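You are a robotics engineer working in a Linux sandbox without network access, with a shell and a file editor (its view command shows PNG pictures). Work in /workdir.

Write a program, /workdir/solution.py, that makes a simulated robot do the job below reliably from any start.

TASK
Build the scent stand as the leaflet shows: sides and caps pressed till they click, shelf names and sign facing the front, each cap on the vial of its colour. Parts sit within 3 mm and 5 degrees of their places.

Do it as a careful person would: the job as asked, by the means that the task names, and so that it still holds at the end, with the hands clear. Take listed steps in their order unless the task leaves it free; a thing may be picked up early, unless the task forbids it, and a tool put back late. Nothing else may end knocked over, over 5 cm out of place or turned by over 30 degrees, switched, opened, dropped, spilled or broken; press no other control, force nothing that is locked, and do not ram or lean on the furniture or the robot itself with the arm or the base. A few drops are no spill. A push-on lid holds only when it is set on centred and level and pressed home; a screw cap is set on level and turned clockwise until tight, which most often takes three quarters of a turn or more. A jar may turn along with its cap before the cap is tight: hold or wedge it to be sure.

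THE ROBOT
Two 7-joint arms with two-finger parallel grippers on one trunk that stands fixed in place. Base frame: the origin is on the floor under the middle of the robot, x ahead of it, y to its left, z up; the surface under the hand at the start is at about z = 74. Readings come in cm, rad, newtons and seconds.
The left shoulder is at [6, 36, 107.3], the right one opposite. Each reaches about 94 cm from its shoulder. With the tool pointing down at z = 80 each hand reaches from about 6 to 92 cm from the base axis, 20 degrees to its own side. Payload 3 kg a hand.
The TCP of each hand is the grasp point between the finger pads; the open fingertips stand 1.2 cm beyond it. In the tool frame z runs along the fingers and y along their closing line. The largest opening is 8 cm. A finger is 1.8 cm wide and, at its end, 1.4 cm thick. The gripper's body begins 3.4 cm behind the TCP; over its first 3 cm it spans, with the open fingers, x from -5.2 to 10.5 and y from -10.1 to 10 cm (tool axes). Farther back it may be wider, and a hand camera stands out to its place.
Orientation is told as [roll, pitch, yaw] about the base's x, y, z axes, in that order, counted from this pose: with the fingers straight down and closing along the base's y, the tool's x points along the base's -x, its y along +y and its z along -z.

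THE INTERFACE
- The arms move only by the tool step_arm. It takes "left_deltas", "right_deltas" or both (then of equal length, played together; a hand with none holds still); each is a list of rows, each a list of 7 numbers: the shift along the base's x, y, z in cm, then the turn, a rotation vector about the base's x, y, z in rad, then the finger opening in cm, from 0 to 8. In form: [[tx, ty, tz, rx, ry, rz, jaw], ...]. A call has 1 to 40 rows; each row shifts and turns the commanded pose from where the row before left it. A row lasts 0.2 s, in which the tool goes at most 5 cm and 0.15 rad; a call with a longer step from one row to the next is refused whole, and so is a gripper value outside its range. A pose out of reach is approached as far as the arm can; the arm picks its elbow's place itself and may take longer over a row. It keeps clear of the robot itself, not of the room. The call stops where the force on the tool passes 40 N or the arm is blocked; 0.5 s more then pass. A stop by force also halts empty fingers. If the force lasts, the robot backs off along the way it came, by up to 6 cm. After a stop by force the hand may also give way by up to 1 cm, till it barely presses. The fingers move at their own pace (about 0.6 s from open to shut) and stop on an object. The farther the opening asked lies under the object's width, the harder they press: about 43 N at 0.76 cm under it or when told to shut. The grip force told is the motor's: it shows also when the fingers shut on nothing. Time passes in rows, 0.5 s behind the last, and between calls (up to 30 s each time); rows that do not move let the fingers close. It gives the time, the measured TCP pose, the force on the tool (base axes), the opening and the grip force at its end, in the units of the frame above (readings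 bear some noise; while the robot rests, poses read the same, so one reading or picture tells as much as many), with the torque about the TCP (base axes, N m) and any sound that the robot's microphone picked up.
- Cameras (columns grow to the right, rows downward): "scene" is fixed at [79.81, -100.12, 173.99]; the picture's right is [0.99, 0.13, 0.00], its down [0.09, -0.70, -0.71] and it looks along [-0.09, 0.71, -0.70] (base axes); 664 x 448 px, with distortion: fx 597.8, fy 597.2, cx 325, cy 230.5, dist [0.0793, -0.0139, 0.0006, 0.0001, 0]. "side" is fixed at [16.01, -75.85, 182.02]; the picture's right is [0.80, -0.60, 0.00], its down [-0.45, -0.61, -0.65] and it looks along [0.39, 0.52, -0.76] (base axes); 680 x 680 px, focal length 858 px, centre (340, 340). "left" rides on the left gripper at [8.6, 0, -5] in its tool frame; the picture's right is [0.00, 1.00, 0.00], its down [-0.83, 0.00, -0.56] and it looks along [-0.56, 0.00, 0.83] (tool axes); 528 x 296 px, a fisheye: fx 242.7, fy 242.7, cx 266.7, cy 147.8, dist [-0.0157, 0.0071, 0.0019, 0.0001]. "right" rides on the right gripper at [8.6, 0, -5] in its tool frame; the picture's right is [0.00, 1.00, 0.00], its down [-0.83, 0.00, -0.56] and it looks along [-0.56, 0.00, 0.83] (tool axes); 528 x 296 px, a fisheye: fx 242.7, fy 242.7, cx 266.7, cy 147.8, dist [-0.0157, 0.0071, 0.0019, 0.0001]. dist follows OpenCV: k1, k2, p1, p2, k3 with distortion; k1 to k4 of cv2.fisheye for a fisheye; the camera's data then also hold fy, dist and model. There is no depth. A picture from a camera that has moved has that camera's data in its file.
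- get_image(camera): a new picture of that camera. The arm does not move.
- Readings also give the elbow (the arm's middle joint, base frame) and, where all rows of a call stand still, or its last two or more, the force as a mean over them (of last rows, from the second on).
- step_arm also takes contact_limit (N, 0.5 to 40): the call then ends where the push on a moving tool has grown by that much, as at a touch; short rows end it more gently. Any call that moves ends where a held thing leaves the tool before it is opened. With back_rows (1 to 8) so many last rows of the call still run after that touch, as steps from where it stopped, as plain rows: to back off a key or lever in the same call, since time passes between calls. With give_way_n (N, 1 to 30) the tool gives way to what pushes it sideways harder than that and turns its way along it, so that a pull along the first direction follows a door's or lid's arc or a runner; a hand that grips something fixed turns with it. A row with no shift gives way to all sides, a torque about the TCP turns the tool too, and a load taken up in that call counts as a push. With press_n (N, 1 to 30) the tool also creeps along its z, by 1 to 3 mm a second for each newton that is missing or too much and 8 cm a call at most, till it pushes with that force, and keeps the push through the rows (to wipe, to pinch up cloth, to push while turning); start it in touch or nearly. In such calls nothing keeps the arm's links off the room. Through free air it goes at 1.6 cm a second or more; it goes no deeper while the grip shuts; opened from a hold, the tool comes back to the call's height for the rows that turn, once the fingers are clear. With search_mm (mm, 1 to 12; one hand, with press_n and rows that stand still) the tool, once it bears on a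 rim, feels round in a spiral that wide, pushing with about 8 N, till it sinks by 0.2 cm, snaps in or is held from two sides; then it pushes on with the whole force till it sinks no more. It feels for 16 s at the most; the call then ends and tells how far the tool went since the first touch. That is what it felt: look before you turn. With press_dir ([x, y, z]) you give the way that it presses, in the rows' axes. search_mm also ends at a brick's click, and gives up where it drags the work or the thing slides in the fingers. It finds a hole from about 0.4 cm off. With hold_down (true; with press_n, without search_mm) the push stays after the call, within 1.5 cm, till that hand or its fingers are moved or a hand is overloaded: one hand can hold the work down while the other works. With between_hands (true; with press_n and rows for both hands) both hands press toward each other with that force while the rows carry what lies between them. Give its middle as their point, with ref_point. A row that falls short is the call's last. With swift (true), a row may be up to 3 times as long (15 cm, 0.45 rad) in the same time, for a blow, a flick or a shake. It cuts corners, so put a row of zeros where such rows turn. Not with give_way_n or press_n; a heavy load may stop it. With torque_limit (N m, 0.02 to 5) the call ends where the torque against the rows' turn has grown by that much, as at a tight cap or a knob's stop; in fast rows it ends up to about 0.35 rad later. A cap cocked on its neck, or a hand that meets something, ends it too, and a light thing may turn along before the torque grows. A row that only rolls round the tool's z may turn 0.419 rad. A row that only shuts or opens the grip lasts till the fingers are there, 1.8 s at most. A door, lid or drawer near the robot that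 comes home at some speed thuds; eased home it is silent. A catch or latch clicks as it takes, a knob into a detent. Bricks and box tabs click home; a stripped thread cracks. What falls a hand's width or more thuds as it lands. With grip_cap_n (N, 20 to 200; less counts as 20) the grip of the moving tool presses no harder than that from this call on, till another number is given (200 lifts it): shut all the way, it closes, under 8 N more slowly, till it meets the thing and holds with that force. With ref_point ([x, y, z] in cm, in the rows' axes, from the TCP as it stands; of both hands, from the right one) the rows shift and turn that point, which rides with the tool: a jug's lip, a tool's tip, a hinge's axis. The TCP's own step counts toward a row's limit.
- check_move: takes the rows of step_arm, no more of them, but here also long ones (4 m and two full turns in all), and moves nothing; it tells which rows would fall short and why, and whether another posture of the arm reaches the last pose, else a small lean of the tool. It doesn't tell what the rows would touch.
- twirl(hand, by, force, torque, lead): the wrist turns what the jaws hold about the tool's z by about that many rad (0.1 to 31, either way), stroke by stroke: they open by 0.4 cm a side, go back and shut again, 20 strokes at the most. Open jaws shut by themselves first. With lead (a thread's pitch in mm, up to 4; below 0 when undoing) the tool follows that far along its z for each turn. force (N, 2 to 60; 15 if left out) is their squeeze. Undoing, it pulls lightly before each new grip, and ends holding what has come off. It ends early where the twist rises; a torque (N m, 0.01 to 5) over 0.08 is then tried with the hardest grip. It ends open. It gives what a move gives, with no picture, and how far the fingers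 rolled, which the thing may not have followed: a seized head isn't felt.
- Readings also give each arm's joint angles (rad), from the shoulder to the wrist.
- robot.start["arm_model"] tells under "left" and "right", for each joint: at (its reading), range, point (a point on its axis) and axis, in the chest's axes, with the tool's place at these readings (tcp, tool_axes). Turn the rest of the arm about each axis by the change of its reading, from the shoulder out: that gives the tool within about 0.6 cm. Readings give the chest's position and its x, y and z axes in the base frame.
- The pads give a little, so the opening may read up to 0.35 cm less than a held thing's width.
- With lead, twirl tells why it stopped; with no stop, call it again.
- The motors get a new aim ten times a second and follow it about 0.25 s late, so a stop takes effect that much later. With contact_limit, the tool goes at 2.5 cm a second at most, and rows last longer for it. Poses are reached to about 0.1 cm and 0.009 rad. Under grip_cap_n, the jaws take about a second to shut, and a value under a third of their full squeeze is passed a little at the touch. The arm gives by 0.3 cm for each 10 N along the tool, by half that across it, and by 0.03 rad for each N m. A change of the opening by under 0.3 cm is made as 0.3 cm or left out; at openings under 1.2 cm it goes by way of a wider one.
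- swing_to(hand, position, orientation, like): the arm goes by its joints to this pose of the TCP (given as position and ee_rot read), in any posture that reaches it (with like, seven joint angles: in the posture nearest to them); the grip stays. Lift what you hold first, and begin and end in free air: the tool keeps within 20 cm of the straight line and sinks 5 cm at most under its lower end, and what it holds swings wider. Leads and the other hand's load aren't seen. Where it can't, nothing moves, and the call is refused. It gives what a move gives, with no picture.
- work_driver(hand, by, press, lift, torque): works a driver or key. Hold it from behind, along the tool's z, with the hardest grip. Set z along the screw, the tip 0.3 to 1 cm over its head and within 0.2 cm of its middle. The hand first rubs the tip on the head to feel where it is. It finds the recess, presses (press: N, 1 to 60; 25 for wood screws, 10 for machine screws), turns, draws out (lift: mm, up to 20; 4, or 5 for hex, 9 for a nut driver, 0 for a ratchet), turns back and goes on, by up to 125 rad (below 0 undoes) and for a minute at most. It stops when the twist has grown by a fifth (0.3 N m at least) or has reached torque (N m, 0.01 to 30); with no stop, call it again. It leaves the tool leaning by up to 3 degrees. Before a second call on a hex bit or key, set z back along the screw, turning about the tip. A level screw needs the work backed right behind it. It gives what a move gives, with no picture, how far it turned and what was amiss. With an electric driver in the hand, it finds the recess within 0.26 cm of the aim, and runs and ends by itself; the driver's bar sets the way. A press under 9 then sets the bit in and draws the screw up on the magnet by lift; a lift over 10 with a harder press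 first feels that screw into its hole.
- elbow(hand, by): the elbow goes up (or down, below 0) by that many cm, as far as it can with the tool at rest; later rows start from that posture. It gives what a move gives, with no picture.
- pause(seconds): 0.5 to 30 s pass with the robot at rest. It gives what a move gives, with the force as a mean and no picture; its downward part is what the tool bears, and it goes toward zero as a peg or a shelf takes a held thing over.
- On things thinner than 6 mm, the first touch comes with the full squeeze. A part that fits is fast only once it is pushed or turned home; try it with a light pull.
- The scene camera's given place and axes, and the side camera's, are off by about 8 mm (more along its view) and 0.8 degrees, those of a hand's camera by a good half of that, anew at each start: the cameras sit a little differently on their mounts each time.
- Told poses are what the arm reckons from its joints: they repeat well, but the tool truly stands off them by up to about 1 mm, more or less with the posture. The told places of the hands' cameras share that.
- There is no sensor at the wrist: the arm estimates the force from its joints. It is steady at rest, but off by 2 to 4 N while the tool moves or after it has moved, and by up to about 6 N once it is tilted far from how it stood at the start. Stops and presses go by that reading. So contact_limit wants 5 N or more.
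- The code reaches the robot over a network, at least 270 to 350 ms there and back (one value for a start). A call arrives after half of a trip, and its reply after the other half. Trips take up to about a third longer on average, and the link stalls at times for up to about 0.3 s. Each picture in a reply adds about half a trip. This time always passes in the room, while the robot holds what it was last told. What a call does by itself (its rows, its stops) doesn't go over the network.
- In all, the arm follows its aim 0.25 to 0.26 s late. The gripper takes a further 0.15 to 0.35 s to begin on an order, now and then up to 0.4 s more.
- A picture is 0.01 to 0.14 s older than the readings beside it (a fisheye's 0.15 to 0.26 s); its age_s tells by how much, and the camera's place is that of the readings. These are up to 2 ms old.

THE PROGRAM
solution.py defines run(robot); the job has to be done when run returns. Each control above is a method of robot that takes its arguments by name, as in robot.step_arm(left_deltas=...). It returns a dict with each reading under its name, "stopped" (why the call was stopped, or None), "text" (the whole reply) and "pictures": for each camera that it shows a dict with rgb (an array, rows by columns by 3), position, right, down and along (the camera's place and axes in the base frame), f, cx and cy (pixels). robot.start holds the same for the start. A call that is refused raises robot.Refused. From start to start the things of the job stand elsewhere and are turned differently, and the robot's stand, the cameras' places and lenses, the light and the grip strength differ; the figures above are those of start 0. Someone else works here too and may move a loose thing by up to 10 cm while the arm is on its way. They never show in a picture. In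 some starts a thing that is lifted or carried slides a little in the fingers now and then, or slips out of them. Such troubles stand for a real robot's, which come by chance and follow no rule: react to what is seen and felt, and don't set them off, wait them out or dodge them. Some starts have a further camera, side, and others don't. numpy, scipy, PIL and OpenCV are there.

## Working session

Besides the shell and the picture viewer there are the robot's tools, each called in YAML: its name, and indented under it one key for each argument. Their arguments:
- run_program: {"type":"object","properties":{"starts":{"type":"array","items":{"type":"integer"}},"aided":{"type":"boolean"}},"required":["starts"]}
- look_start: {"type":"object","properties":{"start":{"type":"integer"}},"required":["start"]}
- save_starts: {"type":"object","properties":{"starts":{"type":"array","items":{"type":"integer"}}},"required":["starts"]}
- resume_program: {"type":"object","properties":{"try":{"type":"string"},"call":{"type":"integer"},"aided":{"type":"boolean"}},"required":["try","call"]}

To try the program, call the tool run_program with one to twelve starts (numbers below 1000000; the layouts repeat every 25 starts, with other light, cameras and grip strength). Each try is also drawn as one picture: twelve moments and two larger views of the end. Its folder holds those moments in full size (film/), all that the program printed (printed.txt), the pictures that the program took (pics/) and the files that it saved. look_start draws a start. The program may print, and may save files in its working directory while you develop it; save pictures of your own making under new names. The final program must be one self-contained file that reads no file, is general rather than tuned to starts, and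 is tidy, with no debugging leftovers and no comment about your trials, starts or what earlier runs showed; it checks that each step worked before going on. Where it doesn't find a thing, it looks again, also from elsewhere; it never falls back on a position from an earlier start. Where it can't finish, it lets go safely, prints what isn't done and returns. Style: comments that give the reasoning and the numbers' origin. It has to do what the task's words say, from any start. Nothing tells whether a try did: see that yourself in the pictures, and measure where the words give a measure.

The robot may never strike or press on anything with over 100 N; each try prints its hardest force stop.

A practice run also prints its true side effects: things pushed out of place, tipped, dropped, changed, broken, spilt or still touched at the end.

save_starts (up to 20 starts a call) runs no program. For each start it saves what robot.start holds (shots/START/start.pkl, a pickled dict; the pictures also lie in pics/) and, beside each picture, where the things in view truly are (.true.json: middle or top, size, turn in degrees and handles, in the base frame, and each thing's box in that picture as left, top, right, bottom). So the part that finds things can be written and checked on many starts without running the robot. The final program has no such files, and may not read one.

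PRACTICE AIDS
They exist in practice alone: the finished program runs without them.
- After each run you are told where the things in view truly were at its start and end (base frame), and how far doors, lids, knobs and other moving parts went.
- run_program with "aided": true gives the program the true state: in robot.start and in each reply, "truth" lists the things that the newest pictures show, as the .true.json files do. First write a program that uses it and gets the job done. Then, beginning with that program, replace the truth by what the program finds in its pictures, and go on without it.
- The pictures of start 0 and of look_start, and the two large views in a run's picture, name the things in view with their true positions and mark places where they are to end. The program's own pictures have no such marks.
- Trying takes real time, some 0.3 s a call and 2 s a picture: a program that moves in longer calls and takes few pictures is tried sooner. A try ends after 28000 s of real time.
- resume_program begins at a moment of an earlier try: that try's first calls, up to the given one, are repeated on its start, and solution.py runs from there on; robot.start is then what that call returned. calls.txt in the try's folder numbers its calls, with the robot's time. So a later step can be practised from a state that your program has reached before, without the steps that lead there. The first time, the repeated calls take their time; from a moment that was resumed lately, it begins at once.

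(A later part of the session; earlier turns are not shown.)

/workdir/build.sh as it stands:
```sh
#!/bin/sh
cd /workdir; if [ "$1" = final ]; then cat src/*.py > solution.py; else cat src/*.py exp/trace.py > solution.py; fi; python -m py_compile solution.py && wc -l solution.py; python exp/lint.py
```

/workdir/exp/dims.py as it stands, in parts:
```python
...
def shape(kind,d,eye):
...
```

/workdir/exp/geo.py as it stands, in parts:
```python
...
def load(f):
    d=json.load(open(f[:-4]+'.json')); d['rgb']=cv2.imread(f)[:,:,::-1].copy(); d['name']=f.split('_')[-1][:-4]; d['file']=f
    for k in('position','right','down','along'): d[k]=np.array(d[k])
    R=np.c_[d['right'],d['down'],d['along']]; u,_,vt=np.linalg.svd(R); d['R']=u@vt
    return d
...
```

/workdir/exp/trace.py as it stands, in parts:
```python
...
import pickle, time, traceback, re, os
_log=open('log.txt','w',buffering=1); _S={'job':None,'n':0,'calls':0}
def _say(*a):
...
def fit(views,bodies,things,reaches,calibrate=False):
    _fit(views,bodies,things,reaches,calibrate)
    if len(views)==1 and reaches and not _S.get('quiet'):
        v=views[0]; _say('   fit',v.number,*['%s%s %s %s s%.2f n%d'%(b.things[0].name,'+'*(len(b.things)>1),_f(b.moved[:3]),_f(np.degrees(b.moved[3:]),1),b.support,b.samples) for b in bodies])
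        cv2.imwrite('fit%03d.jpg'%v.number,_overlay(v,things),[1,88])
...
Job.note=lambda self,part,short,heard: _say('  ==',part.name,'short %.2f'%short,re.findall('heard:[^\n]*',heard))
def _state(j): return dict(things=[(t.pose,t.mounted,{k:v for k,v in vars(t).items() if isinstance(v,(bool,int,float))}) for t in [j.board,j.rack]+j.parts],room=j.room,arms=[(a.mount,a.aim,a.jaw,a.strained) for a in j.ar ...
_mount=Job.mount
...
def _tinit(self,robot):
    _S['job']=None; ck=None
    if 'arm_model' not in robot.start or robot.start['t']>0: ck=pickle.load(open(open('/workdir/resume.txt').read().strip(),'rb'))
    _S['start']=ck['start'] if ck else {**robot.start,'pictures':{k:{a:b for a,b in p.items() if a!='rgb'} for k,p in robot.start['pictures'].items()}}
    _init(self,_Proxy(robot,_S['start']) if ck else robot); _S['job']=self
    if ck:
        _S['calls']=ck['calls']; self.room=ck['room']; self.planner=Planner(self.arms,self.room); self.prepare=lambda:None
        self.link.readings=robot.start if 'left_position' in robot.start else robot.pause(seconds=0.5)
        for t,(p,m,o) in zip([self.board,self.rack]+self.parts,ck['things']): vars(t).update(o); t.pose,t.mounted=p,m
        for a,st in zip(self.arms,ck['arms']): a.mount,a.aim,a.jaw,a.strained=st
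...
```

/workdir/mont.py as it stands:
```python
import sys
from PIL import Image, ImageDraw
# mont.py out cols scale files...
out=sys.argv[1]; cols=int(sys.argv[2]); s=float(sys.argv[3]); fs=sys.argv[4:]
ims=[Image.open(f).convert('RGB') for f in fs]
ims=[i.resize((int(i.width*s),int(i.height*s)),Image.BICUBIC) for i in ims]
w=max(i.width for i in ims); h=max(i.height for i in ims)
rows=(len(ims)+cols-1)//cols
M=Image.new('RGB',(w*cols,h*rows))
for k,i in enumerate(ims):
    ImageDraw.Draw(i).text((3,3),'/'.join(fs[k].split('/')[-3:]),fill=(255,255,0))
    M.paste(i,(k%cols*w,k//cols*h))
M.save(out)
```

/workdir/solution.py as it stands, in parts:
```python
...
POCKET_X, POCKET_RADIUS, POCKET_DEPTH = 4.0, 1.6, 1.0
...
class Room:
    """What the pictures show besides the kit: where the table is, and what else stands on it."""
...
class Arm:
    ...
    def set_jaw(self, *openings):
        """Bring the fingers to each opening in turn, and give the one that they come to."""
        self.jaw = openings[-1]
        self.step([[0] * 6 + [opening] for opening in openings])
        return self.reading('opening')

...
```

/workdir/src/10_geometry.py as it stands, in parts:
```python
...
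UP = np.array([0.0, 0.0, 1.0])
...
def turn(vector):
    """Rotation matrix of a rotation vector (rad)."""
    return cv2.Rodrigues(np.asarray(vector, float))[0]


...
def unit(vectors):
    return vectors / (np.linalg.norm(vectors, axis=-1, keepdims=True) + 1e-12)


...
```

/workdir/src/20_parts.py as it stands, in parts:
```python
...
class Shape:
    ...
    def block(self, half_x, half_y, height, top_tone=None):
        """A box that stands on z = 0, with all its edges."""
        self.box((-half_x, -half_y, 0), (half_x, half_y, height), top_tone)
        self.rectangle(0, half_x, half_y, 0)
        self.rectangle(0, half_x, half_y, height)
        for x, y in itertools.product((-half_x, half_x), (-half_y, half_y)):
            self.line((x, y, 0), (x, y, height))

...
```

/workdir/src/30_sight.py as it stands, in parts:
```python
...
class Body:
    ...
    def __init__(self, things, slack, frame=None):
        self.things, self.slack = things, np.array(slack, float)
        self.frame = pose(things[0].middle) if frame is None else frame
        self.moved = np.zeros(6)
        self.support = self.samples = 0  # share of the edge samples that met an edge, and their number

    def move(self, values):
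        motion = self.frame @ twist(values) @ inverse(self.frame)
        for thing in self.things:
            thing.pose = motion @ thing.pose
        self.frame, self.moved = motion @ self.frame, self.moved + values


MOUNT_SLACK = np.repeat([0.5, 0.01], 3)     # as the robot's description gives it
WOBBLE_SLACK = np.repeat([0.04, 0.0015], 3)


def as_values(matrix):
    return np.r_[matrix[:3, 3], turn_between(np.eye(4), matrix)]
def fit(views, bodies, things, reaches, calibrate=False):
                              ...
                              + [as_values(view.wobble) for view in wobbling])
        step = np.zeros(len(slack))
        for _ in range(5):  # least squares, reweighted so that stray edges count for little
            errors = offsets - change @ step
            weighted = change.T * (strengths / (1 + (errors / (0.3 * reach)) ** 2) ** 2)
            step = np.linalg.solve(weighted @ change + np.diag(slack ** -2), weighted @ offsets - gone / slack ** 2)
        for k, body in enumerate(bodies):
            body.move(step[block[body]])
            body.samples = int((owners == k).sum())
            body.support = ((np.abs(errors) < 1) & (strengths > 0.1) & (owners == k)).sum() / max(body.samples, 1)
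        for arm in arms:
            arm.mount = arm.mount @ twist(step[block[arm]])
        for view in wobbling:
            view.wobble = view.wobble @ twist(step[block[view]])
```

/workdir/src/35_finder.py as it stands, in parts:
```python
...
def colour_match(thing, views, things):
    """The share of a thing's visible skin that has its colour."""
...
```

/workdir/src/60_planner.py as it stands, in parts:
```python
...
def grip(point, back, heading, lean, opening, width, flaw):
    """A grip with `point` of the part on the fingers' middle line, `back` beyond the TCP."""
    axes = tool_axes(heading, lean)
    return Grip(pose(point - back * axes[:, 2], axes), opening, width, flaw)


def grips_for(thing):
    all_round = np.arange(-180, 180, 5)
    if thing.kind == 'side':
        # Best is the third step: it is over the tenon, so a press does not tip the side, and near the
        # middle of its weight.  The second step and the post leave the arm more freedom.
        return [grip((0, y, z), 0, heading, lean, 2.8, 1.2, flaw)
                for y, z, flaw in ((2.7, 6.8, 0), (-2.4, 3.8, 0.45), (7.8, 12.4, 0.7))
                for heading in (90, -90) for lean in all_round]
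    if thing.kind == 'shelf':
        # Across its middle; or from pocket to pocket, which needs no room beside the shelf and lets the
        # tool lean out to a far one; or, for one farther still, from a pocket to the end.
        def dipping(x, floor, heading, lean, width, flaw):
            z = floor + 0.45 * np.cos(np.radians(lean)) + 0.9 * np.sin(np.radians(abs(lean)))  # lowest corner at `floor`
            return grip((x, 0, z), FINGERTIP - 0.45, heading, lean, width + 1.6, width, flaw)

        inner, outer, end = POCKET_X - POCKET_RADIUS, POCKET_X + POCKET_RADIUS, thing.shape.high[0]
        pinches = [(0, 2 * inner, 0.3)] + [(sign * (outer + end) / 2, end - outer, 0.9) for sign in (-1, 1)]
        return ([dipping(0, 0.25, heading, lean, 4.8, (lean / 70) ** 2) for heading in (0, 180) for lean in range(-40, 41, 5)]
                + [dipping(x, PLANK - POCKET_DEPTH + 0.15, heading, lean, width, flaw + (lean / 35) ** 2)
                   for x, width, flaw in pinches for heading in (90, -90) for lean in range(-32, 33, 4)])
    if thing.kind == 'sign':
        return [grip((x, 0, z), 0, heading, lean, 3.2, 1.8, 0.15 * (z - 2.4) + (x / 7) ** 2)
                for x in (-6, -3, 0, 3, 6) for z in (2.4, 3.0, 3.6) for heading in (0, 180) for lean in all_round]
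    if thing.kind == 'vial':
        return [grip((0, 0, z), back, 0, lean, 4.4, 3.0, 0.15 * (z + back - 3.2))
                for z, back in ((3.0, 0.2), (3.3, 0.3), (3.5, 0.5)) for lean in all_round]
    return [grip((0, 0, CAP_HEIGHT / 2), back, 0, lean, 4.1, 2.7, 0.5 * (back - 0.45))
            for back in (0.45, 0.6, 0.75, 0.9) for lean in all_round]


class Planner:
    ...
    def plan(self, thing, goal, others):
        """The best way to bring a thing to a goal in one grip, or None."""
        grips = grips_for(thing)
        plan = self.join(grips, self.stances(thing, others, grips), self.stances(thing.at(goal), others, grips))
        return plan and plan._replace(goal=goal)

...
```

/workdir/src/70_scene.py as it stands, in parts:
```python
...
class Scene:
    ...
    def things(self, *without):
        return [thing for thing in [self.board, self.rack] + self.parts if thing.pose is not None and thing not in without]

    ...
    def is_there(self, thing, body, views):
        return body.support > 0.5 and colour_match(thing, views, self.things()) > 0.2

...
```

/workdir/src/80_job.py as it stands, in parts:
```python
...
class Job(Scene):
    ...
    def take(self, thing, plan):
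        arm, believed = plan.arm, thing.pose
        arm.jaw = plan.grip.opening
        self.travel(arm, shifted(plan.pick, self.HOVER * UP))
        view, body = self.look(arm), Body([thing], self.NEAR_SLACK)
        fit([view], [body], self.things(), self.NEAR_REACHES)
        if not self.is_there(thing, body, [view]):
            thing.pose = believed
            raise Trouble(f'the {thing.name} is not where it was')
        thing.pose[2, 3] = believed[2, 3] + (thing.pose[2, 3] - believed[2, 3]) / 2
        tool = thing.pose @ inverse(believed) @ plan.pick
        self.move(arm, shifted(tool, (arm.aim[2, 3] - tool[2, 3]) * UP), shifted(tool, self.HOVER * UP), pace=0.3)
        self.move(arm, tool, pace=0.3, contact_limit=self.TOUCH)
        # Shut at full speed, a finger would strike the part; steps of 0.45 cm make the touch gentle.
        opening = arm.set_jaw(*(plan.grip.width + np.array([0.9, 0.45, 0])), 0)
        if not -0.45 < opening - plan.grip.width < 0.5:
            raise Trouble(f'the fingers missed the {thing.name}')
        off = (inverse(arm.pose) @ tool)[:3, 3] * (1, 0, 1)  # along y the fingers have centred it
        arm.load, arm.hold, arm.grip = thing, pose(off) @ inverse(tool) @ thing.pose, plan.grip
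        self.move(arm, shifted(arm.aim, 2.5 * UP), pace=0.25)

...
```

```bash
cd /workdir; cut -c1-330 runs/014_start0/log.txt | head -40; head -3 runs/014_start6/log.txt | cut -c1-400; python mont.py v/a.png 2 0.6 $(ls runs/014_start0/fit*.jpg | head -4)
```

```text
   0.0 c0 survey
 111.7 c36 {'board': ['-17.6', '19.5'], 'brown shelf': ['-0.3', '7.0'], 'pink shelf': ['0.0', '5.9'], 'cream shelf': ['5.9', '0.0'], 'sign': ['2.5', '-0.3']} ['[-0.128 0.241 0.102 -0.003 -0.003 -0.000]', '[-0.269 0.555 0.760 -0.004 0.004 0.007]']
 111.7 c36 {'board': '[69.0 -7.9]-90', 'rack': '[64.4 26.8]-90', 'left side': '[64.4 23.9]-90', 'right side': '[64.3 29.9]-90', 'brown shelf': '[72.7 16.0]-6', 'pink shelf': '[84.5 -8.1]-81', 'cream shelf': '[72.7 7.6]-1', 'sign': '[77.8 -23.2]175', 'orange vial': '[84.4 -35.1]-0', 'blue vial': '[73.9 -29.5]0', 'red vial': '[74.
 111.7 c36 take pink shelf right 0.69 h9 l20 > h180 l20 grip[-0.0 -0.3 2.4]
 127.1 c39    fit 39 pink shelf [-0.13 0.05 0.01] [0.0 -0.0 -0.1] s0.72 n282
 132.3 c41      r {'contact_limit': 7.0} [84.13 -8.05 76.36] F [0.1 -0.4 -1.8] open 6.4 
 134.4 c42      r  [84.13 -8.05 76.36] F [0.2 -0.3 -1.8] open 5.37 
 134.4 c42 !! take Trouble the fingers missed the pink shelf
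 134.4 c42 recover pink shelf
 136.5 c43 seek pink shelf
 158.9 c52   search pink shelf 0.91 [84.2 -8.1 74.9] up[0.0 -0.0 1.0]
 170.7 c55 take pink shelf right 0.75 h8 l20 > h180 l20 grip[-0.0 -0.3 2.4]
 174.2 c57    fit 57 pink shelf [0.02 -0.03 0.01] [0.1 -0.0 0.1] s0.68 n280
 179.4 c59      r {'contact_limit': 7.0} [83.90 -8.08 76.35] F [-0.3 -0.8 0.0] open 6.36 
 181.5 c60      r  [83.91 -8.10 76.38] F [-0.1 -0.9 0.1] open 5.37 
 181.5 c60 !! take Trouble the fingers missed the pink shelf
 181.5 c60 recover pink shelf
 183.6 c61 seek pink shelf
 205.7 c70   search pink shelf 0.91 [84.1 -8.1 74.9] up[0.0 -0.0 1.0]
 216.6 c73 take pink shelf right 0.80 h8 l20 > h180 l20 grip[-0.0 -0.3 2.4]
 220.0 c75    fit 75 pink shelf [-0.04 0.01 0.05] [0.1 -0.0 0.2] s0.76 n283
 225.1 c77      r {'contact_limit': 7.0} [83.78 -8.08 76.40] F [-0.4 -1.1 -1.2] open 6.36 
 227.4 c78      r  [83.79 -8.09 76.40] F [-0.3 -1.1 -1.3] open 5.35 
 227.4 c78 !! take Trouble the fingers missed the pink shelf
 227.4 c78 recover pink shelf
 229.5 c79 seek pink shelf
 257.0 c89   search pink shelf 0.92 [82.9 -8.0 74.9] up[0.0 -0.0 1.0]
 261.6 c91 Traceback (most recent call last):
  File "solution.py", line 1604, in run
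    try: _run(robot)
         ~~~~^^^^^^^
  File "solution.py", line 1515, in run
    job.prepare()
    ~~~~~~~~~~~^^
  File "solution.py", line 1503, in prepare
    self.persist(self.make_room, index)
    ~~~~~~~~~~~~^^^^^^^^^^^^^^^^^^^^^^^
  File "solution.py", line 1498, in persist
    raise Trouble('gave up')
<run_path>.Trouble: gave up
   0.0 c0 survey
 108.7 c36 {'board': ['-9.0', '20.5'], 'brown shelf': ['0.0', '3.9'], 'pink shelf': ['0.0', '7.9'], 'cream shelf': ['4.9', '-0.4'], 'sign': ['-0.7', '2.3']} ['[-0.220 -0.196 0.514 0.003 -0.003 0.005]', '[-0.122 0.015 -1.319 0.006 0.006 -0.002]']
 108.7 c36 {'board': '[55.4 7.6]-13', 'rack': '[53.3 45.1]-85', 'left side': '[53.5 42.2]-85', 'right side': '[53.0 48.1]-85', 'brown shelf': '[61.9 31.0]-7', 'pink shelf': '[73.3 8.1]-85', 'cream shelf': '[62.0 23.3]-0', 'sign': '[67.2 -8.5]-176', 'orange vial': '[73.0 -21.8]0', 'blue vial': '[61.5 -13.4]-0', 'red vial': '[68.1 -19.6]0', 'purple vial': '[82.9 -19.3]0', 'yellow vial': '[62.8 -19.3
```

View /workdir/v/a.png

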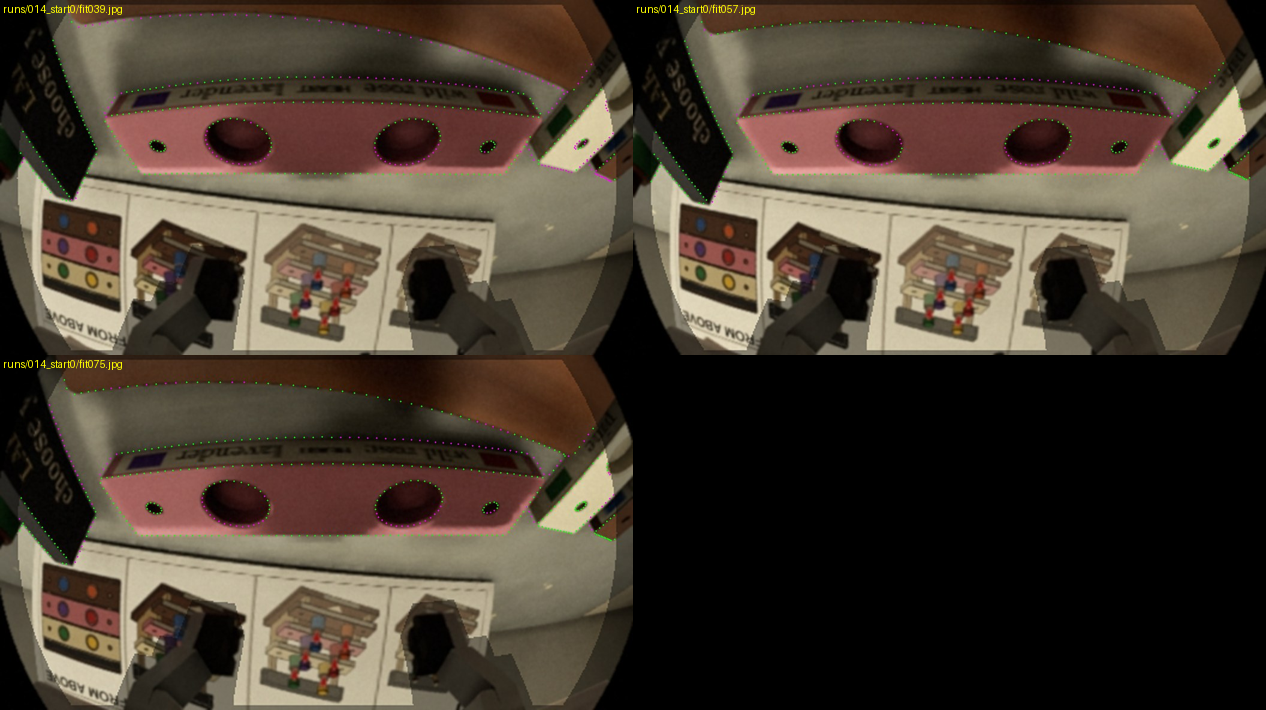

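```bash
cd /workdir; python - <<'EOF'
def sub(f,a,b):
    s=open(f).read(); assert s.count(a)>=1,(f,a); open(f,'w').write(s.replace(a,b))
f='src/60_planner.py'
sub(f,"        inner, outer, end = POCKET_X - POCKET_RADIUS, POCKET_X + POCKET_RADIUS, thing.shape.high[0]\n","        wall = np.sqrt(POCKET_RADIUS ** 2 - 0.9 ** 2)  # where a finger's two corners meet a pocket's wall\n        inner, outer, end = POCKET_X - wall, POCKET_X + wall, thing.shape.high[0]\n")
sub(f,"heading, lean, width + 1.6, width, flaw)","heading, lean, width + 1.2, width, flaw)")
f='src/80_job.py'
sub(f,"if not -0.45 < opening - plan.grip.width < 0.5:\n","if not -0.7 < opening - plan.grip.width < 0.35:\n            arm.set_jaw(plan.grip.opening)\n")
f='exp/trace.py'
sub(f,"room=j.room,arms","room=vars(j.room),arms")
sub(f,"self.room=ck['room'];","self.room=Room.__new__(Room); vars(self.room).update(ck['room']);")
EOF
./build.sh; python - <<'EOF'
exec(open('/workdir/solution.py').read().replace("open('log.txt'","open('/tmp/log.txt'"))
import pickle
class R:
    start=pickle.load(open('/workdir/shots/0/start.pkl','rb'))
j=Job(R); j.room=Room.__new__(Room); j.room.a=1; print(len(pickle.dumps(_state(j))))
EOF
```

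```text
1610 solution.py
unused {'angle_between'}
6459
```

run_program:
  starts: [0,6]

```text
start 0: the program ran to its end; ended at 411 s after 156 calls; force stops 0; side effects: none; picture: runs/015_start0/film.png
truly, at the start (base frame, cm): stand board middle [69.0, -7.9, 74.9], turned -90.0 degrees; brown shelf middle [72.7, 15.9, 74.9], turned -6.0 degrees; orange vial middle [84.2, -35.1, 76.9], turned 39.0 degrees; blue vial middle [73.8, -29.5, 76.9], turned -98.0 degrees; pink shelf middle [84.4, -8.1, 74.9], turned -81.0 degrees; red vial middle [73.8, -41.8, 76.9], turned 14.0 degrees; purple vial middle [82.8, -45.2, 76.9], turned -31.0 degrees; cream shelf middle [72.7, 7.6, 74.9], turned -1.0 degrees; yellow vial middle [75.3, -35.4, 76.9], turned -23.0 degrees; green vial middle [85.4, -29.1, 76.9], turned 17.0 degrees; name board middle [77.7, -23.2, 76.1], turned 175.0 degrees; stepped side middle [64.4, 29.9, 82.5], turned -90.0 degrees; stepped side middle [64.4, 23.9, 82.5], turned -90.0 degrees; orange cap middle [49.9, -28.2, 74.9], turned -100.0 degrees; blue cap middle [68.6, -42.3, 74.9], turned -96.0 degrees; red cap middle [67.7, -29.6, 74.9], turned 60.0 degrees
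truly, at the end (base frame, cm): stand board middle [69.0, -7.9, 74.9], turned -89.0 degrees; brown shelf middle [62.9, -8.1, 78.5], turned -89.0 degrees; orange vial middle [84.2, -35.1, 76.9], turned 39.0 degrees; blue vial middle [73.8, -29.5, 76.9], turned -98.0 degrees; pink shelf middle [68.1, -8.0, 81.5], turned -90.0 degrees; red vial middle [73.8, -41.8, 76.9], turned 14.0 degrees; purple vial middle [82.8, -45.2, 76.9], turned -31.0 degrees; cream shelf middle [72.7, 7.6, 74.9], turned -1.0 degrees; yellow vial middle [75.3, -35.4, 76.9], turned -23.0 degrees; green vial middle [85.4, -29.1, 76.9], turned 17.0 degrees; name board middle [77.7, -23.2, 76.1], turned 175.0 degrees; stepped side middle [69.1, -16.4, 82.7], turned -89.0 degrees; stepped side middle [68.9, 0.6, 82.7], turned -89.0 degrees; orange cap middle [49.9, -28.2, 74.9], turned -100.0 degrees; blue cap middle [68.6, -42.3, 74.9], turned -96.0 degrees; red cap middle [67.7, -29.6, 74.9], turned 60.0 degrees
^^^^^^^^^^^^^^^^^^
  File "solution.py", line 1500, in persist
    raise Trouble('gave up')
<run_path>.Trouble: gave up

start 6: the program ran to its end; ended at 488 s after 187 calls; force stops 0; side effects: none; picture: runs/015_start6/film.png
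truly, at the start (base frame, cm): stand board middle [55.4, 7.6, 74.9], turned -13.0 degrees; brown shelf middle [61.9, 31.1, 74.9], turned -7.0 degrees; orange vial middle [72.9, -21.8, 76.9], turned -6.0 degrees; blue vial middle [61.5, -13.4, 76.9], turned 6.0 degrees; pink shelf middle [73.3, 8.1, 74.9], turned -85.0 degrees; red vial middle [68.1, -19.5, 76.9], turned -6.0 degrees; purple vial middle [82.8, -19.2, 76.9], turned 16.0 degrees; cream shelf middle [62.0, 23.3, 74.9], turned 0.0 degrees; yellow vial middle [62.7, -19.3, 76.9], turned -158.0 degrees; green vial middle [75.0, -15.5, 76.9], turned -30.0 degrees; name board middle [67.1, -8.5, 76.1], turned -176.0 degrees; stepped side middle [53.1, 48.2, 82.5], turned -85.0 degrees; stepped side middle [53.6, 42.2, 82.5], turned -85.0 degrees; orange cap middle [42.6, -11.8, 74.9], turned -31.0 degrees; blue cap middle [68.1, -13.6, 74.9], turned -109.0 degrees; red cap middle [51.4, -8.9, 74.9], turned -72.0 degrees
truly, at the end (base frame, cm): stand board middle [55.4, 7.5, 74.9], turned -13.0 degrees; brown shelf middle [54.1, 1.6, 78.5], turned -13.0 degrees; orange vial middle [72.9, -21.8, 76.9], turned -6.0 degrees; blue vial middle [61.5, -13.4, 76.9], turned 6.0 degrees; pink shelf middle [55.3, 6.6, 81.5], turned -14.0 degrees; red vial middle [68.1, -19.5, 76.9], turned -6.0 degrees; purple vial middle [82.8, -19.2, 76.9], turned 16.0 degrees; cream shelf middle [56.4, 11.7, 84.5], turned -14.0 degrees; yellow vial middle [62.7, -19.3, 76.9], turned -158.0 degrees; green vial middle [75.0, -15.5, 76.9], turned -30.0 degrees; name board middle [67.1, -8.5, 76.1], turned -176.0 degrees; stepped side middle [63.7, 5.5, 82.7], turned -13.0 degrees; stepped side middle [47.2, 9.5, 82.7], turned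 -14.0 degrees; orange cap middle [42.6, -11.8, 74.9], turned -31.0 degrees; blue cap middle [68.1, -13.6, 74.9], turned -109.0 degrees; red cap middle [51.4, -8.9, 74.9], turned -72.0 degrees
^^^^^^^^^^^^^^^^^^
  File "solution.py", line 1500, in persist
    raise Trouble('gave up')
<run_path>.Trouble: gave up
```

```bash
cd /workdir; cat > lg.sh <<'EOF'
#!/bin/sh
# lg.sh run [from-call [to-call]]: compact log
awk -v a=${2:-0} -v b=${3:-99999} '/^ *[0-9.]+ c[0-9]+/{n=substr($2,2)+0; if(n>=a&&n<=b) print}' runs/$1/log.txt | sed -E "s/^ *[0-9.]+ //; s/ +/ /g; s/'//g; s/\{contact_limit: 7.0\}/CL/; s/stopped in row [0-9]+ \([a-z]+ hand\): F changed by as much as was asked/TOUCH/; s/press_n: /P/; s/give_way_n: /gw/; s/-0\.0+([] ])/0\1/g; s/([[ ])0\.0+([] ])/\10\2/g; s/([[ -])0\./\1./g; s/\{hand: [a-z]+\}/relax/" | cut -c1-${W:-170}
EOF
chmod +x lg.sh; ./lg.sh 015_start0 37 | head -90
```

```text
c39 fit 39 pink shelf [-.04 -.01 -.01] [0 -.1 -.1] s0.70 n280
c41 r CL [84.09 -8.13 76.33] F [.1 -.5 -1.8] open 6.6 
c42 r [84.10 -8.12 76.38] F [.5 -.5 -1.5] open 5.37 
c43 set_down pink shelf right .69 h9 l20 > h180 l20 grip[0 -.3 2.4]
c45 fit 45 pink shelf [-.09 .02 -.06] [0 .3 -.1] s0.81 n210
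c47 r CL [45.39 -4.98 76.37] F [-.2 -.5 1.4] open 5.37 TOUCH
c48 r [45.39 -4.98 76.36] F [-.2 -.6 1.7] open 6.56 
c50 fit 50 pink shelf [.06 -.03 0] [0 0 .3] s0.74 n285
c50 take left side right 1.00 h-180 l-40 > h-180 l-40 grip[0 -2.4 3.8]
c52 fit 52 left side [-.03 -.06 -.01] [0 .0 -.1] s0.87 n126
c54 r CL [62.00 23.85 79.42] F [-.3 -1.2 -1.7] open 2.75 
c55 r [62.01 23.84 79.44] F [-.4 -1.5 -1.8] open 1.21 
c56 insert left side right 1.00 h-180 l-40 > h-180 l-40 grip[0 -2.4 3.8]
c58 fit 58 left side [-.04 .04 .01] [0 -1.5 .2] s0.82 n68 board [-.05 .11 .08] [.1 0 .2] s0.99 n215
c60 r CL [66.56 .62 80.29] F [-.9 0 -3.8] open 1.21 TOUCH
c61 r {P8, gw2} [66.52 .61 79.73] F [2.9 1.2 4.5] open 1.21 
c62 r {P30, gw2} [66.61 .57 79.62] F [-1.1 -2.2 30.0] open 1.21 heard: snap
c62 == left side short -.15 [heard: snap]
c63 r [66.59 .56 79.62] F [-.5 -.8 -3.4] open 2.79 
c64 r relax [66.56 .62 79.80] F [-.6 -.5 -2.8] open 2.79 
c66 fit 66 board+ [0 -.05 -.01] [0 .1 0] s0.95 n332
c66 fit 66 left side [.04 -.02 -.09] [0 .5 .2] s0.93 n128
c66 take right side left .59 h-180 l-30 > h-180 l-30 grip[0 2.7 6.8]
c69 fit 69 right side [-.05 .04 -.05] [0 0 -.3] s0.81 n83
c71 l CL [67.00 29.85 82.39] F [-1.3 -.3 -.3] open 2.84 
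c72 l [67.01 29.87 82.40] F [-1.5 .2 -.1] open 1.21 
c73 insert right side left .59 h-180 l-30 > h-180 l-30 grip[0 2.7 6.8]
c75 fit 75 right side [.07 0 .01] [-.1 .1 .4] s0.60 n30 board+ [.17 .06 -.06] [0 -.1 .3] s0.82 n227
c77 l CL [71.88 -16.37 83.32] F [-1.3 -.7 1.6] open 1.21 TOUCH
c78 l {P8, gw2} [71.96 -16.32 82.75] F [-2.0 1.4 6.6] open 1.21 
c79 l {P30, gw2} [71.83 -16.36 82.64] F [-2.8 1.1 28.1] open 1.21 heard: snap
c79 == right side short .05 [heard: snap]
c80 l [71.83 -16.35 82.62] F [-1.0 .3 1.6] open 2.79 
c81 l relax [71.84 -16.34 82.74] F [-2.0 .5 1.0] open 2.79 
c83 fit 83 board+ [.06 .03 .11] [-.1 -.1 0] s0.84 n366
c83 fit 83 right side [-.04 .01 -.05] [.1 .5 -.1] s0.86 n88
c83 take brown shelf left 1.00 h-6 l-0 > h-89 l-0 grip[0 .0 1.4]
c85 fit 85 brown shelf [-.11 -.01 .08] [0 -.1 0] s0.86 n182
c87 l CL [72.53 15.95 75.46] F [-1.5 -.3 -.8] open 6.01 
c88 l [72.54 15.96 75.47] F [-1.7 .1 -.5] open 4.77 
c89 insert brown shelf left 1.00 h-6 l-0 > h-89 l-0 grip[0 .0 1.4]
c91 fit 91 brown shelf [-.14 .01 0] [0 .2 .4] s0.66 n82 board+ [-.16 -.14 -.05] [0 .1 -.1] s0.93 n98
c93 l CL [62.95 -7.90 79.09] F [-1.6 1.1 1.1] open 4.77 
c93 == brown shelf short -.07 []
c94 l [62.95 -7.91 78.97] F [-1.1 -.8 .3] open 5.98 
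c96 fit 96 board+ [-.04 .04 -.02] [0 0 .1] s0.69 n330
c96 fit 96 brown shelf [-.04 .06 .19] [1.0 -.4 .3] s0.76 n137
c96 take pink shelf right 1.00 h90 l-15 > h-89 l-15 grip[.2 0 1.6]
c99 fit 99 pink shelf [-.01 .01 -.05] [.1 0 -.5] s0.83 n206
c101 r CL [45.02 -4.80 75.62] F [.1 .3 .1] open 6.01 
c102 r [45.03 -4.81 75.64] F [-.6 .2 1.0] open 4.77 
c103 insert pink shelf right 1.00 h90 l-15 > h-89 l-15 grip[.2 0 1.6]
c105 fit 105 pink shelf [.06 .05 -.06] [-.1 -.4 -.2] s0.73 n83 board+ [.04 .04 -.04] [.1 0 -.2] s0.92 n202
c107 r CL [68.12 -8.11 82.25] F [-.4 -1.4 1.9] open 4.77 
c107 == pink shelf short 0 []
c108 r [68.11 -8.11 82.25] F [.1 -1.2 -.2] open 5.98 
c110 fit 110 board+ [0 .01 .02] [-.1 -.1 -.1] s0.81 n490
c110 fit 110 pink shelf [.01 -.01 -.07] [-.8 -1.1 -.2] s0.83 n180
c110 take cream shelf left .80 h-92 l20 > h180 l20 grip[0 .3 2.4]
c113 fit 113 cream shelf [.02 -.04 .11] [.1 0 0] s0.67 n283
c113 !! take Trouble the cream shelf is not where it was
c113 recover cream shelf
c114 seek cream shelf
c122 search cream shelf .63 [72.7 7.6 74.9] up[0 0 1.0]
c126 take cream shelf left .80 h-92 l20 > h180 l20 grip[0 .3 2.4]
c128 fit 128 cream shelf [.05 .09 .06] [0 0 .2] s0.67 n268
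c128 !! take Trouble the cream shelf is not where it was
c128 recover cream shelf
c129 seek cream shelf
c137 search cream shelf .65 [72.7 7.6 74.9] up[0 0 1.0]
c141 take cream shelf left .80 h-92 l20 > h180 l20 grip[0 .3 2.4]
c143 fit 143 cream shelf [.03 .12 .04] [0 0 .0] s0.61 n272
c143 !! take Trouble the cream shelf is not where it was
c143 recover cream shelf
c144 seek cream shelf
c152 search cream shelf .67 [72.7 7.6 74.9] up[0 0 1.0]
c156 Traceback (most recent call last):
c156 real 313 s mounted 4
```

```bash
cd /workdir; ./lg.sh 015_start6 37 | grep -E 'take|==|!!|P[0-9]|TOUCH|fit' | head -70
```

```text
c38 fit 38 left side [.01 .12 -.04] [0 0 0] s0.81 n91
c44 fit 44 left side [-.12 .03 .13] [0 -.4 .1] s0.83 n75 board [.01 .08 .02] [0 0 0] s0.94 n147
c46 l CL [47.72 12.20 82.75] F [-2.0 -.1 .2] open 1.2 TOUCH
c47 l {P30, gw2} [47.78 12.16 82.61] F [-1.2 -1.6 25.4] open 1.2 heard: snap
c47 == left side short -.22 [heard: snap]
c51 fit 51 board+ [.04 -.02 -.01] [.2 .2 .2] s0.86 n250
c51 fit 51 left side [-.03 -.05 -.07] [0 0 -.3] s0.86 n85
c51 take right side left .80 h-175 l-50 > h-103 l-50 grip[0 2.7 6.8]
c53 fit 53 right side [.03 .04 -.02] [0 0 .1] s0.83 n90
c59 fit 59 right side [-.13 .03 .11] [-.1 -.1 .1] s0.78 n77 board+ [.04 -.05 -.05] [0 -.1 .1] s0.85 n228
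c61 l CL [64.38 8.32 83.50] F [-2.8 -.4 -.5] open 1.2 TOUCH
c62 l {P8, gw2} [64.40 8.34 82.70] F [-3.1 1.9 6.9] open 1.2 
c63 l {P30, gw2} [64.32 8.30 82.62] F [-2.9 2.0 29.6] open 1.2 heard: snap
c63 == right side short -.12 [heard: snap]
c67 fit 67 board+ [-.02 -.02 -.07] [0 -.1 0] s0.85 n335
c67 fit 67 right side [.02 -.02 -.06] [0 0 .3] s0.83 n86
c67 take brown shelf left 1.00 h-97 l-0 > h-103 l-0 grip[0 .0 2.2]
c69 fit 69 brown shelf [.01 -.07 -.09] [.1 -.1 -.1] s0.68 n277
c75 fit 75 brown shelf [-.12 -.01 0] [-.3 .7 -.4] s0.79 n196 board+ [.02 -.04 .04] [-.2 .1 -.1] s0.83 n338
c77 == brown shelf short -.01 []
c80 fit 80 board+ [.03 .03 -.04] [0 -.1 .1] s0.73 n433
c80 fit 80 brown shelf [-.03 .03 -.02] [1.1 -.8 .4] s0.66 n255
c80 take pink shelf right .80 h5 l4 > h77 l4 grip[8.1 -.1 2.2]
c83 fit 83 pink shelf [.06 -.01 -.06] [0 0 -.1] s0.88 n268
c89 fit 89 pink shelf [-.22 -.01 .12] [.4 -3.4 .3] s0.58 n184 board+ [-.08 -.11 .14] [0 0 0] s0.74 n387
c91 fit 91 pink shelf [-.37 -.04 .25] [0 -1.6 -.2] s0.67 n184 board+ [.02 .12 -.06] [.1 .1 -.1] s0.73 n416
c93 fit 93 pink shelf [-.02 -.03 .02] [-.1 0 -.2] s0.63 n185 board+ [.05 -.01 -.06] [.1 .1 0] s0.77 n424
c95 r CL [62.97 4.15 84.14] F [-1.7 -.7 0] open 5.63 TOUCH
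c96 r {P8, gw2} [63.04 4.20 84.14] F [-1.2 -.1 7.7] open 5.63 
c97 r {P10, search_mm: 4} [63.26 4.71 82.86] F [-1.8 -2.2 1.1] open 5.63 stopped in row 6 (right hand): it sank and bears again, or is held from two sides went since the 
c97 == pink shelf short -.35 []
c101 fit 101 board+ [-.06 -.05 .01] [-.1 .2 0] s0.78 n692
c101 fit 101 pink shelf [.02 .08 -.09] [1.1 .2 0] s0.79 n273
c101 take cream shelf left .80 h-90 l-12 > h-103 l-12 grip[0 -.2 2.3]
c104 fit 104 cream shelf [0 .15 0] [0 0 .1] s0.96 n271
c106 l CL [62.04 23.24 77.18] F [-1.2 -.3 .7] open 6.51 TOUCH
c106 !! take Trouble the left arm stopped in row 6 (left hand): the force on the tool changed by as much as was asked; the commanded pose now lies on the rows line, as fa
c120 take cream shelf left .80 h-90 l-0 > h0 l-0 grip[0 .0 2.2]
c123 fit 123 cream shelf [.01 .06 -.01] [0 0 0] s0.95 n272
c129 fit 129 cream shelf [-.10 0 .02] [-.1 1.1 -.1] s0.84 n209
c134 fit 134 cream shelf [-.09 .04 0] [0 0 .2] s0.68 n285
c134 take cream shelf left .80 h-90 l-5 > h167 l-5 grip[-.1 0 1.5]
c136 fit 136 cream shelf [.02 -.02 -.01] [0 0 -.2] s0.87 n206
c142 fit 142 cream shelf [.09 .05 0] [-.1 -.3 0] s0.76 n110 board+ [.06 -.05 .03] [.1 0 -.2] s0.91 n197
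c144 == cream shelf short -.04 []
c147 fit 147 board+ [-.04 .03 -.09] [.1 -.2 0] s0.74 n582
c147 fit 147 cream shelf [.02 0 -.01] [0 .3 -.1] s0.87 n195
c147 take sign right 1.00 h4 l-0 > h166 l0 grip[-3.0 0 3.6]
c150 fit 150 sign [.09 -.01 .05] [0 0 .1] s0.91 n82
c150 !! take Trouble the sign is not where it was
c161 take sign right 1.00 h4 l-0 > h166 l0 grip[-3.0 0 3.6]
c163 fit 163 sign [.14 .05 .06] [0 0 -.1] s0.93 n85
c163 !! take Trouble the sign is not where it was
c174 take sign right 1.00 h4 l-0 > h166 l0 grip[-3.0 0 3.6]
c176 fit 176 sign [.11 .03 .05] [0 0 0] s0.92 n85
c176 !! take Trouble the sign is not where it was
```

```bash
cd /workdir; ./lg.sh 015_start6 101 124 | grep -v '!!'; sed -n 2p runs/015_start6/log.txt | grep -o "} .*"; cd runs; python ../mont.py ../v/a.png 2 0.6 015_start6/fit089.jpg 015_start6/fit093.jpg 015_start6/fit104.jpg 015_start6/fit150.jpg 015_start0/fit091.jpg 015_start0/fit113.jpg
```

```text
c101 fit 101 board+ [-.06 -.05 .01] [-.1 .2 0] s0.78 n692
c101 fit 101 pink shelf [.02 .08 -.09] [1.1 .2 0] s0.79 n273
c101 take cream shelf left .80 h-90 l-12 > h-103 l-12 grip[0 -.2 2.3]
c104 fit 104 cream shelf [0 .15 0] [0 0 .1] s0.96 n271
c106 l CL [62.04 23.24 77.18] F [-1.2 -.3 .7] open 6.51 TOUCH
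c106 recover cream shelf
c107 seek cream shelf
c117 search cream shelf .83 [66.7 20.9 74.9] up[0 .0 1.0]
c120 take cream shelf left .80 h-90 l-0 > h0 l-0 grip[0 .0 2.2]
c123 fit 123 cream shelf [.01 .06 -.01] [0 0 0] s0.95 n272
```

View /workdir/v/a.png

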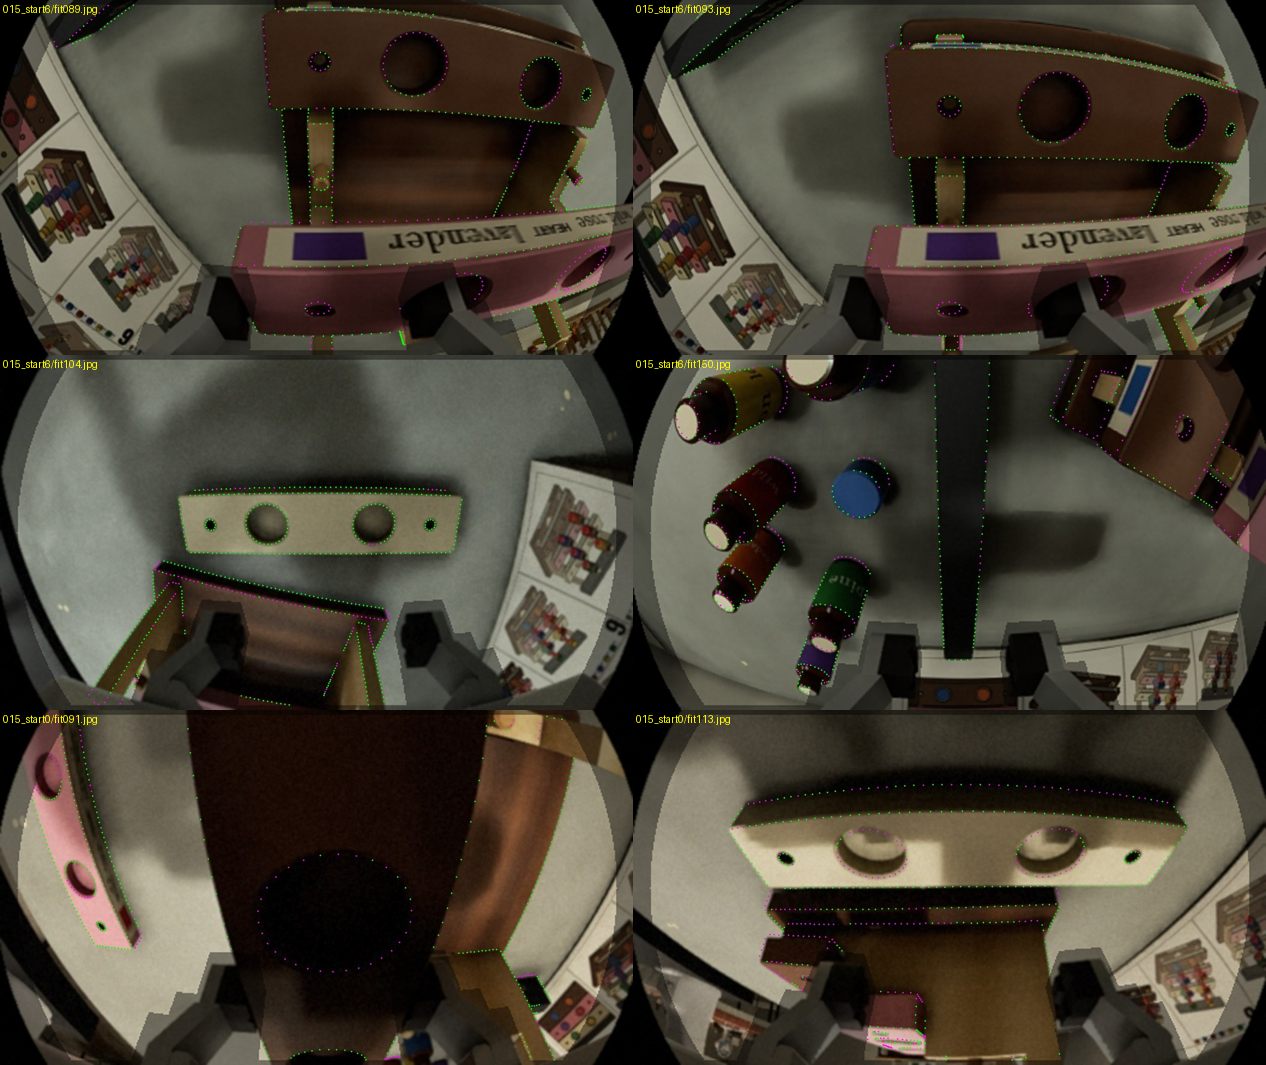

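```bash
cd /workdir; python - <<'EOF'
def sub(f,a,b):
    s=open(f).read(); assert s.count(a)>=1,(f,a); open(f,'w').write(s.replace(a,b))
f='src/30_sight.py'
sub(f,"        self.support = self.samples = 0  # share of the edge samples that met an edge, and their number\n",
"""        self.support = self.samples = 0  # share of the edge samples that met an edge, and their number
        self.weakest = 0                 # that share among the edges that pin it down in its least sure direction
""")
sub(f,"""            body.samples = int((owners == k).sum())
            body.support = ((np.abs(errors) < 1) & (strengths > 0.1) & (owners == k)).sum() / max(body.samples, 1)
""","""            body.rate(((np.abs(errors) < 1) & (strengths > 0.1))[owners == k], change[owners == k, block[body]])
""")
sub(f,"""        self.frame, self.moved = motion @ self.frame, self.moved + values
""","""        self.frame, self.moved = motion @ self.frame, self.moved + values

    def rate(self, met, change):
        \"\"\"A plank that has moved along its length still meets most edges, so each direction is rated too.\"\"\"
        self.samples, self.support = len(met), met.sum() / max(len(met), 1)
        across = unit(change[:, :3]) @ np.array([turn(UP * angle)[0] for angle in np.radians(range(0, 180, 10))]).T
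        self.weakest = ((met @ across ** 2 + 1) / ((across ** 2).sum(axis=0) + 1)).min()
""")
sub('src/70_scene.py',"return body.support > 0.5 and colour_match(thing, views, self.things()) > 0.2","return body.support > 0.5 and body.weakest > 0.3")
sub('exp/trace.py',"s%.2f n%d'%","s%.2f/%.2f n%d'%"); sub('exp/trace.py',"b.support,b.samples","b.support,b.weakest,b.samples")
EOF
sed -i 's/s\/(\[\[ -\])0\\.\/\\1.\/g/s\/([[ \\\/s-])0\\.\/\\1.\/g/' lg.sh; ./build.sh; ls runs/015_start6/ck* runs/015_start0/ck*; echo /workdir/runs/015_start6/ck147.pkl > resume.txt
```

```text
1616 solution.py
unused {'samples', 'angle_between'}
runs/015_start0/ck050.pkl
runs/015_start0/ck066.pkl
runs/015_start0/ck083.pkl
runs/015_start0/ck096.pkl
runs/015_start0/ck110.pkl
runs/015_start0/ck126.pkl
runs/015_start0/ck141.pkl
runs/015_start6/ck036.pkl
runs/015_start6/ck051.pkl
runs/015_start6/ck067.pkl
runs/015_start6/ck080.pkl
runs/015_start6/ck101.pkl
runs/015_start6/ck120.pkl
runs/015_start6/ck147.pkl
runs/015_start6/ck161.pkl
runs/015_start6/ck174.pkl
```

resume_program:
  try: "015_start6"
  call: 147

```text
start 6: the program ran to its end; ended at 823 s after 198 calls; force stops 0; side effects: none; picture: runs/016_start6/film.png
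truly, at the start (base frame, cm): stand board middle [55.4, 7.6, 74.9], turned -13.0 degrees; brown shelf middle [61.9, 31.1, 74.9], turned -7.0 degrees; orange vial middle [72.9, -21.8, 76.9], turned -6.0 degrees; blue vial middle [61.5, -13.4, 76.9], turned 6.0 degrees; pink shelf middle [73.3, 8.1, 74.9], turned -85.0 degrees; red vial middle [68.1, -19.5, 76.9], turned -6.0 degrees; purple vial middle [82.8, -19.2, 76.9], turned 16.0 degrees; cream shelf middle [62.0, 23.3, 74.9], turned 0.0 degrees; yellow vial middle [62.7, -19.3, 76.9], turned -158.0 degrees; green vial middle [75.0, -15.5, 76.9], turned -30.0 degrees; name board middle [67.1, -8.5, 76.1], turned -176.0 degrees; stepped side middle [53.1, 48.2, 82.5], turned -85.0 degrees; stepped side middle [53.6, 42.2, 82.5], turned -85.0 degrees; orange cap middle [42.6, -11.8, 74.9], turned -31.0 degrees; blue cap middle [68.1, -13.6, 74.9], turned -109.0 degrees; red cap middle [51.4, -8.9, 74.9], turned -72.0 degrees
truly, at the end (base frame, cm): stand board middle [55.5, 7.4, 74.9], turned -13.0 degrees; brown shelf middle [54.2, 1.3, 78.5], turned -13.0 degrees; orange vial middle [50.3, 2.2, 81.3], turned 69.0 degrees; blue vial middle [58.1, 0.5, 81.3], turned 142.0 degrees; pink shelf middle [55.4, 6.4, 81.5], turned -13.0 degrees; red vial middle [51.5, 7.4, 84.3], turned 72.0 degrees; purple vial middle [59.3, 5.5, 84.3], turned 77.0 degrees; cream shelf middle [56.5, 11.5, 84.5], turned -13.0 degrees; yellow vial middle [52.6, 12.4, 87.3], turned -65.0 degrees; green vial middle [60.4, 10.6, 87.3], turned -43.0 degrees; name board middle [57.2, 15.0, 91.4], turned -13.0 degrees; stepped side middle [63.8, 5.5, 82.7], turned -12.0 degrees; stepped side middle [47.2, 9.2, 82.7], turned -13.0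 degrees; orange cap middle [50.3, 2.2, 83.8], turned 165.0 degrees; blue cap middle [58.1, 0.5, 83.8], turned -78.0 degrees; red cap middle [51.5, 7.4, 86.8], turned -69.0 degrees
```

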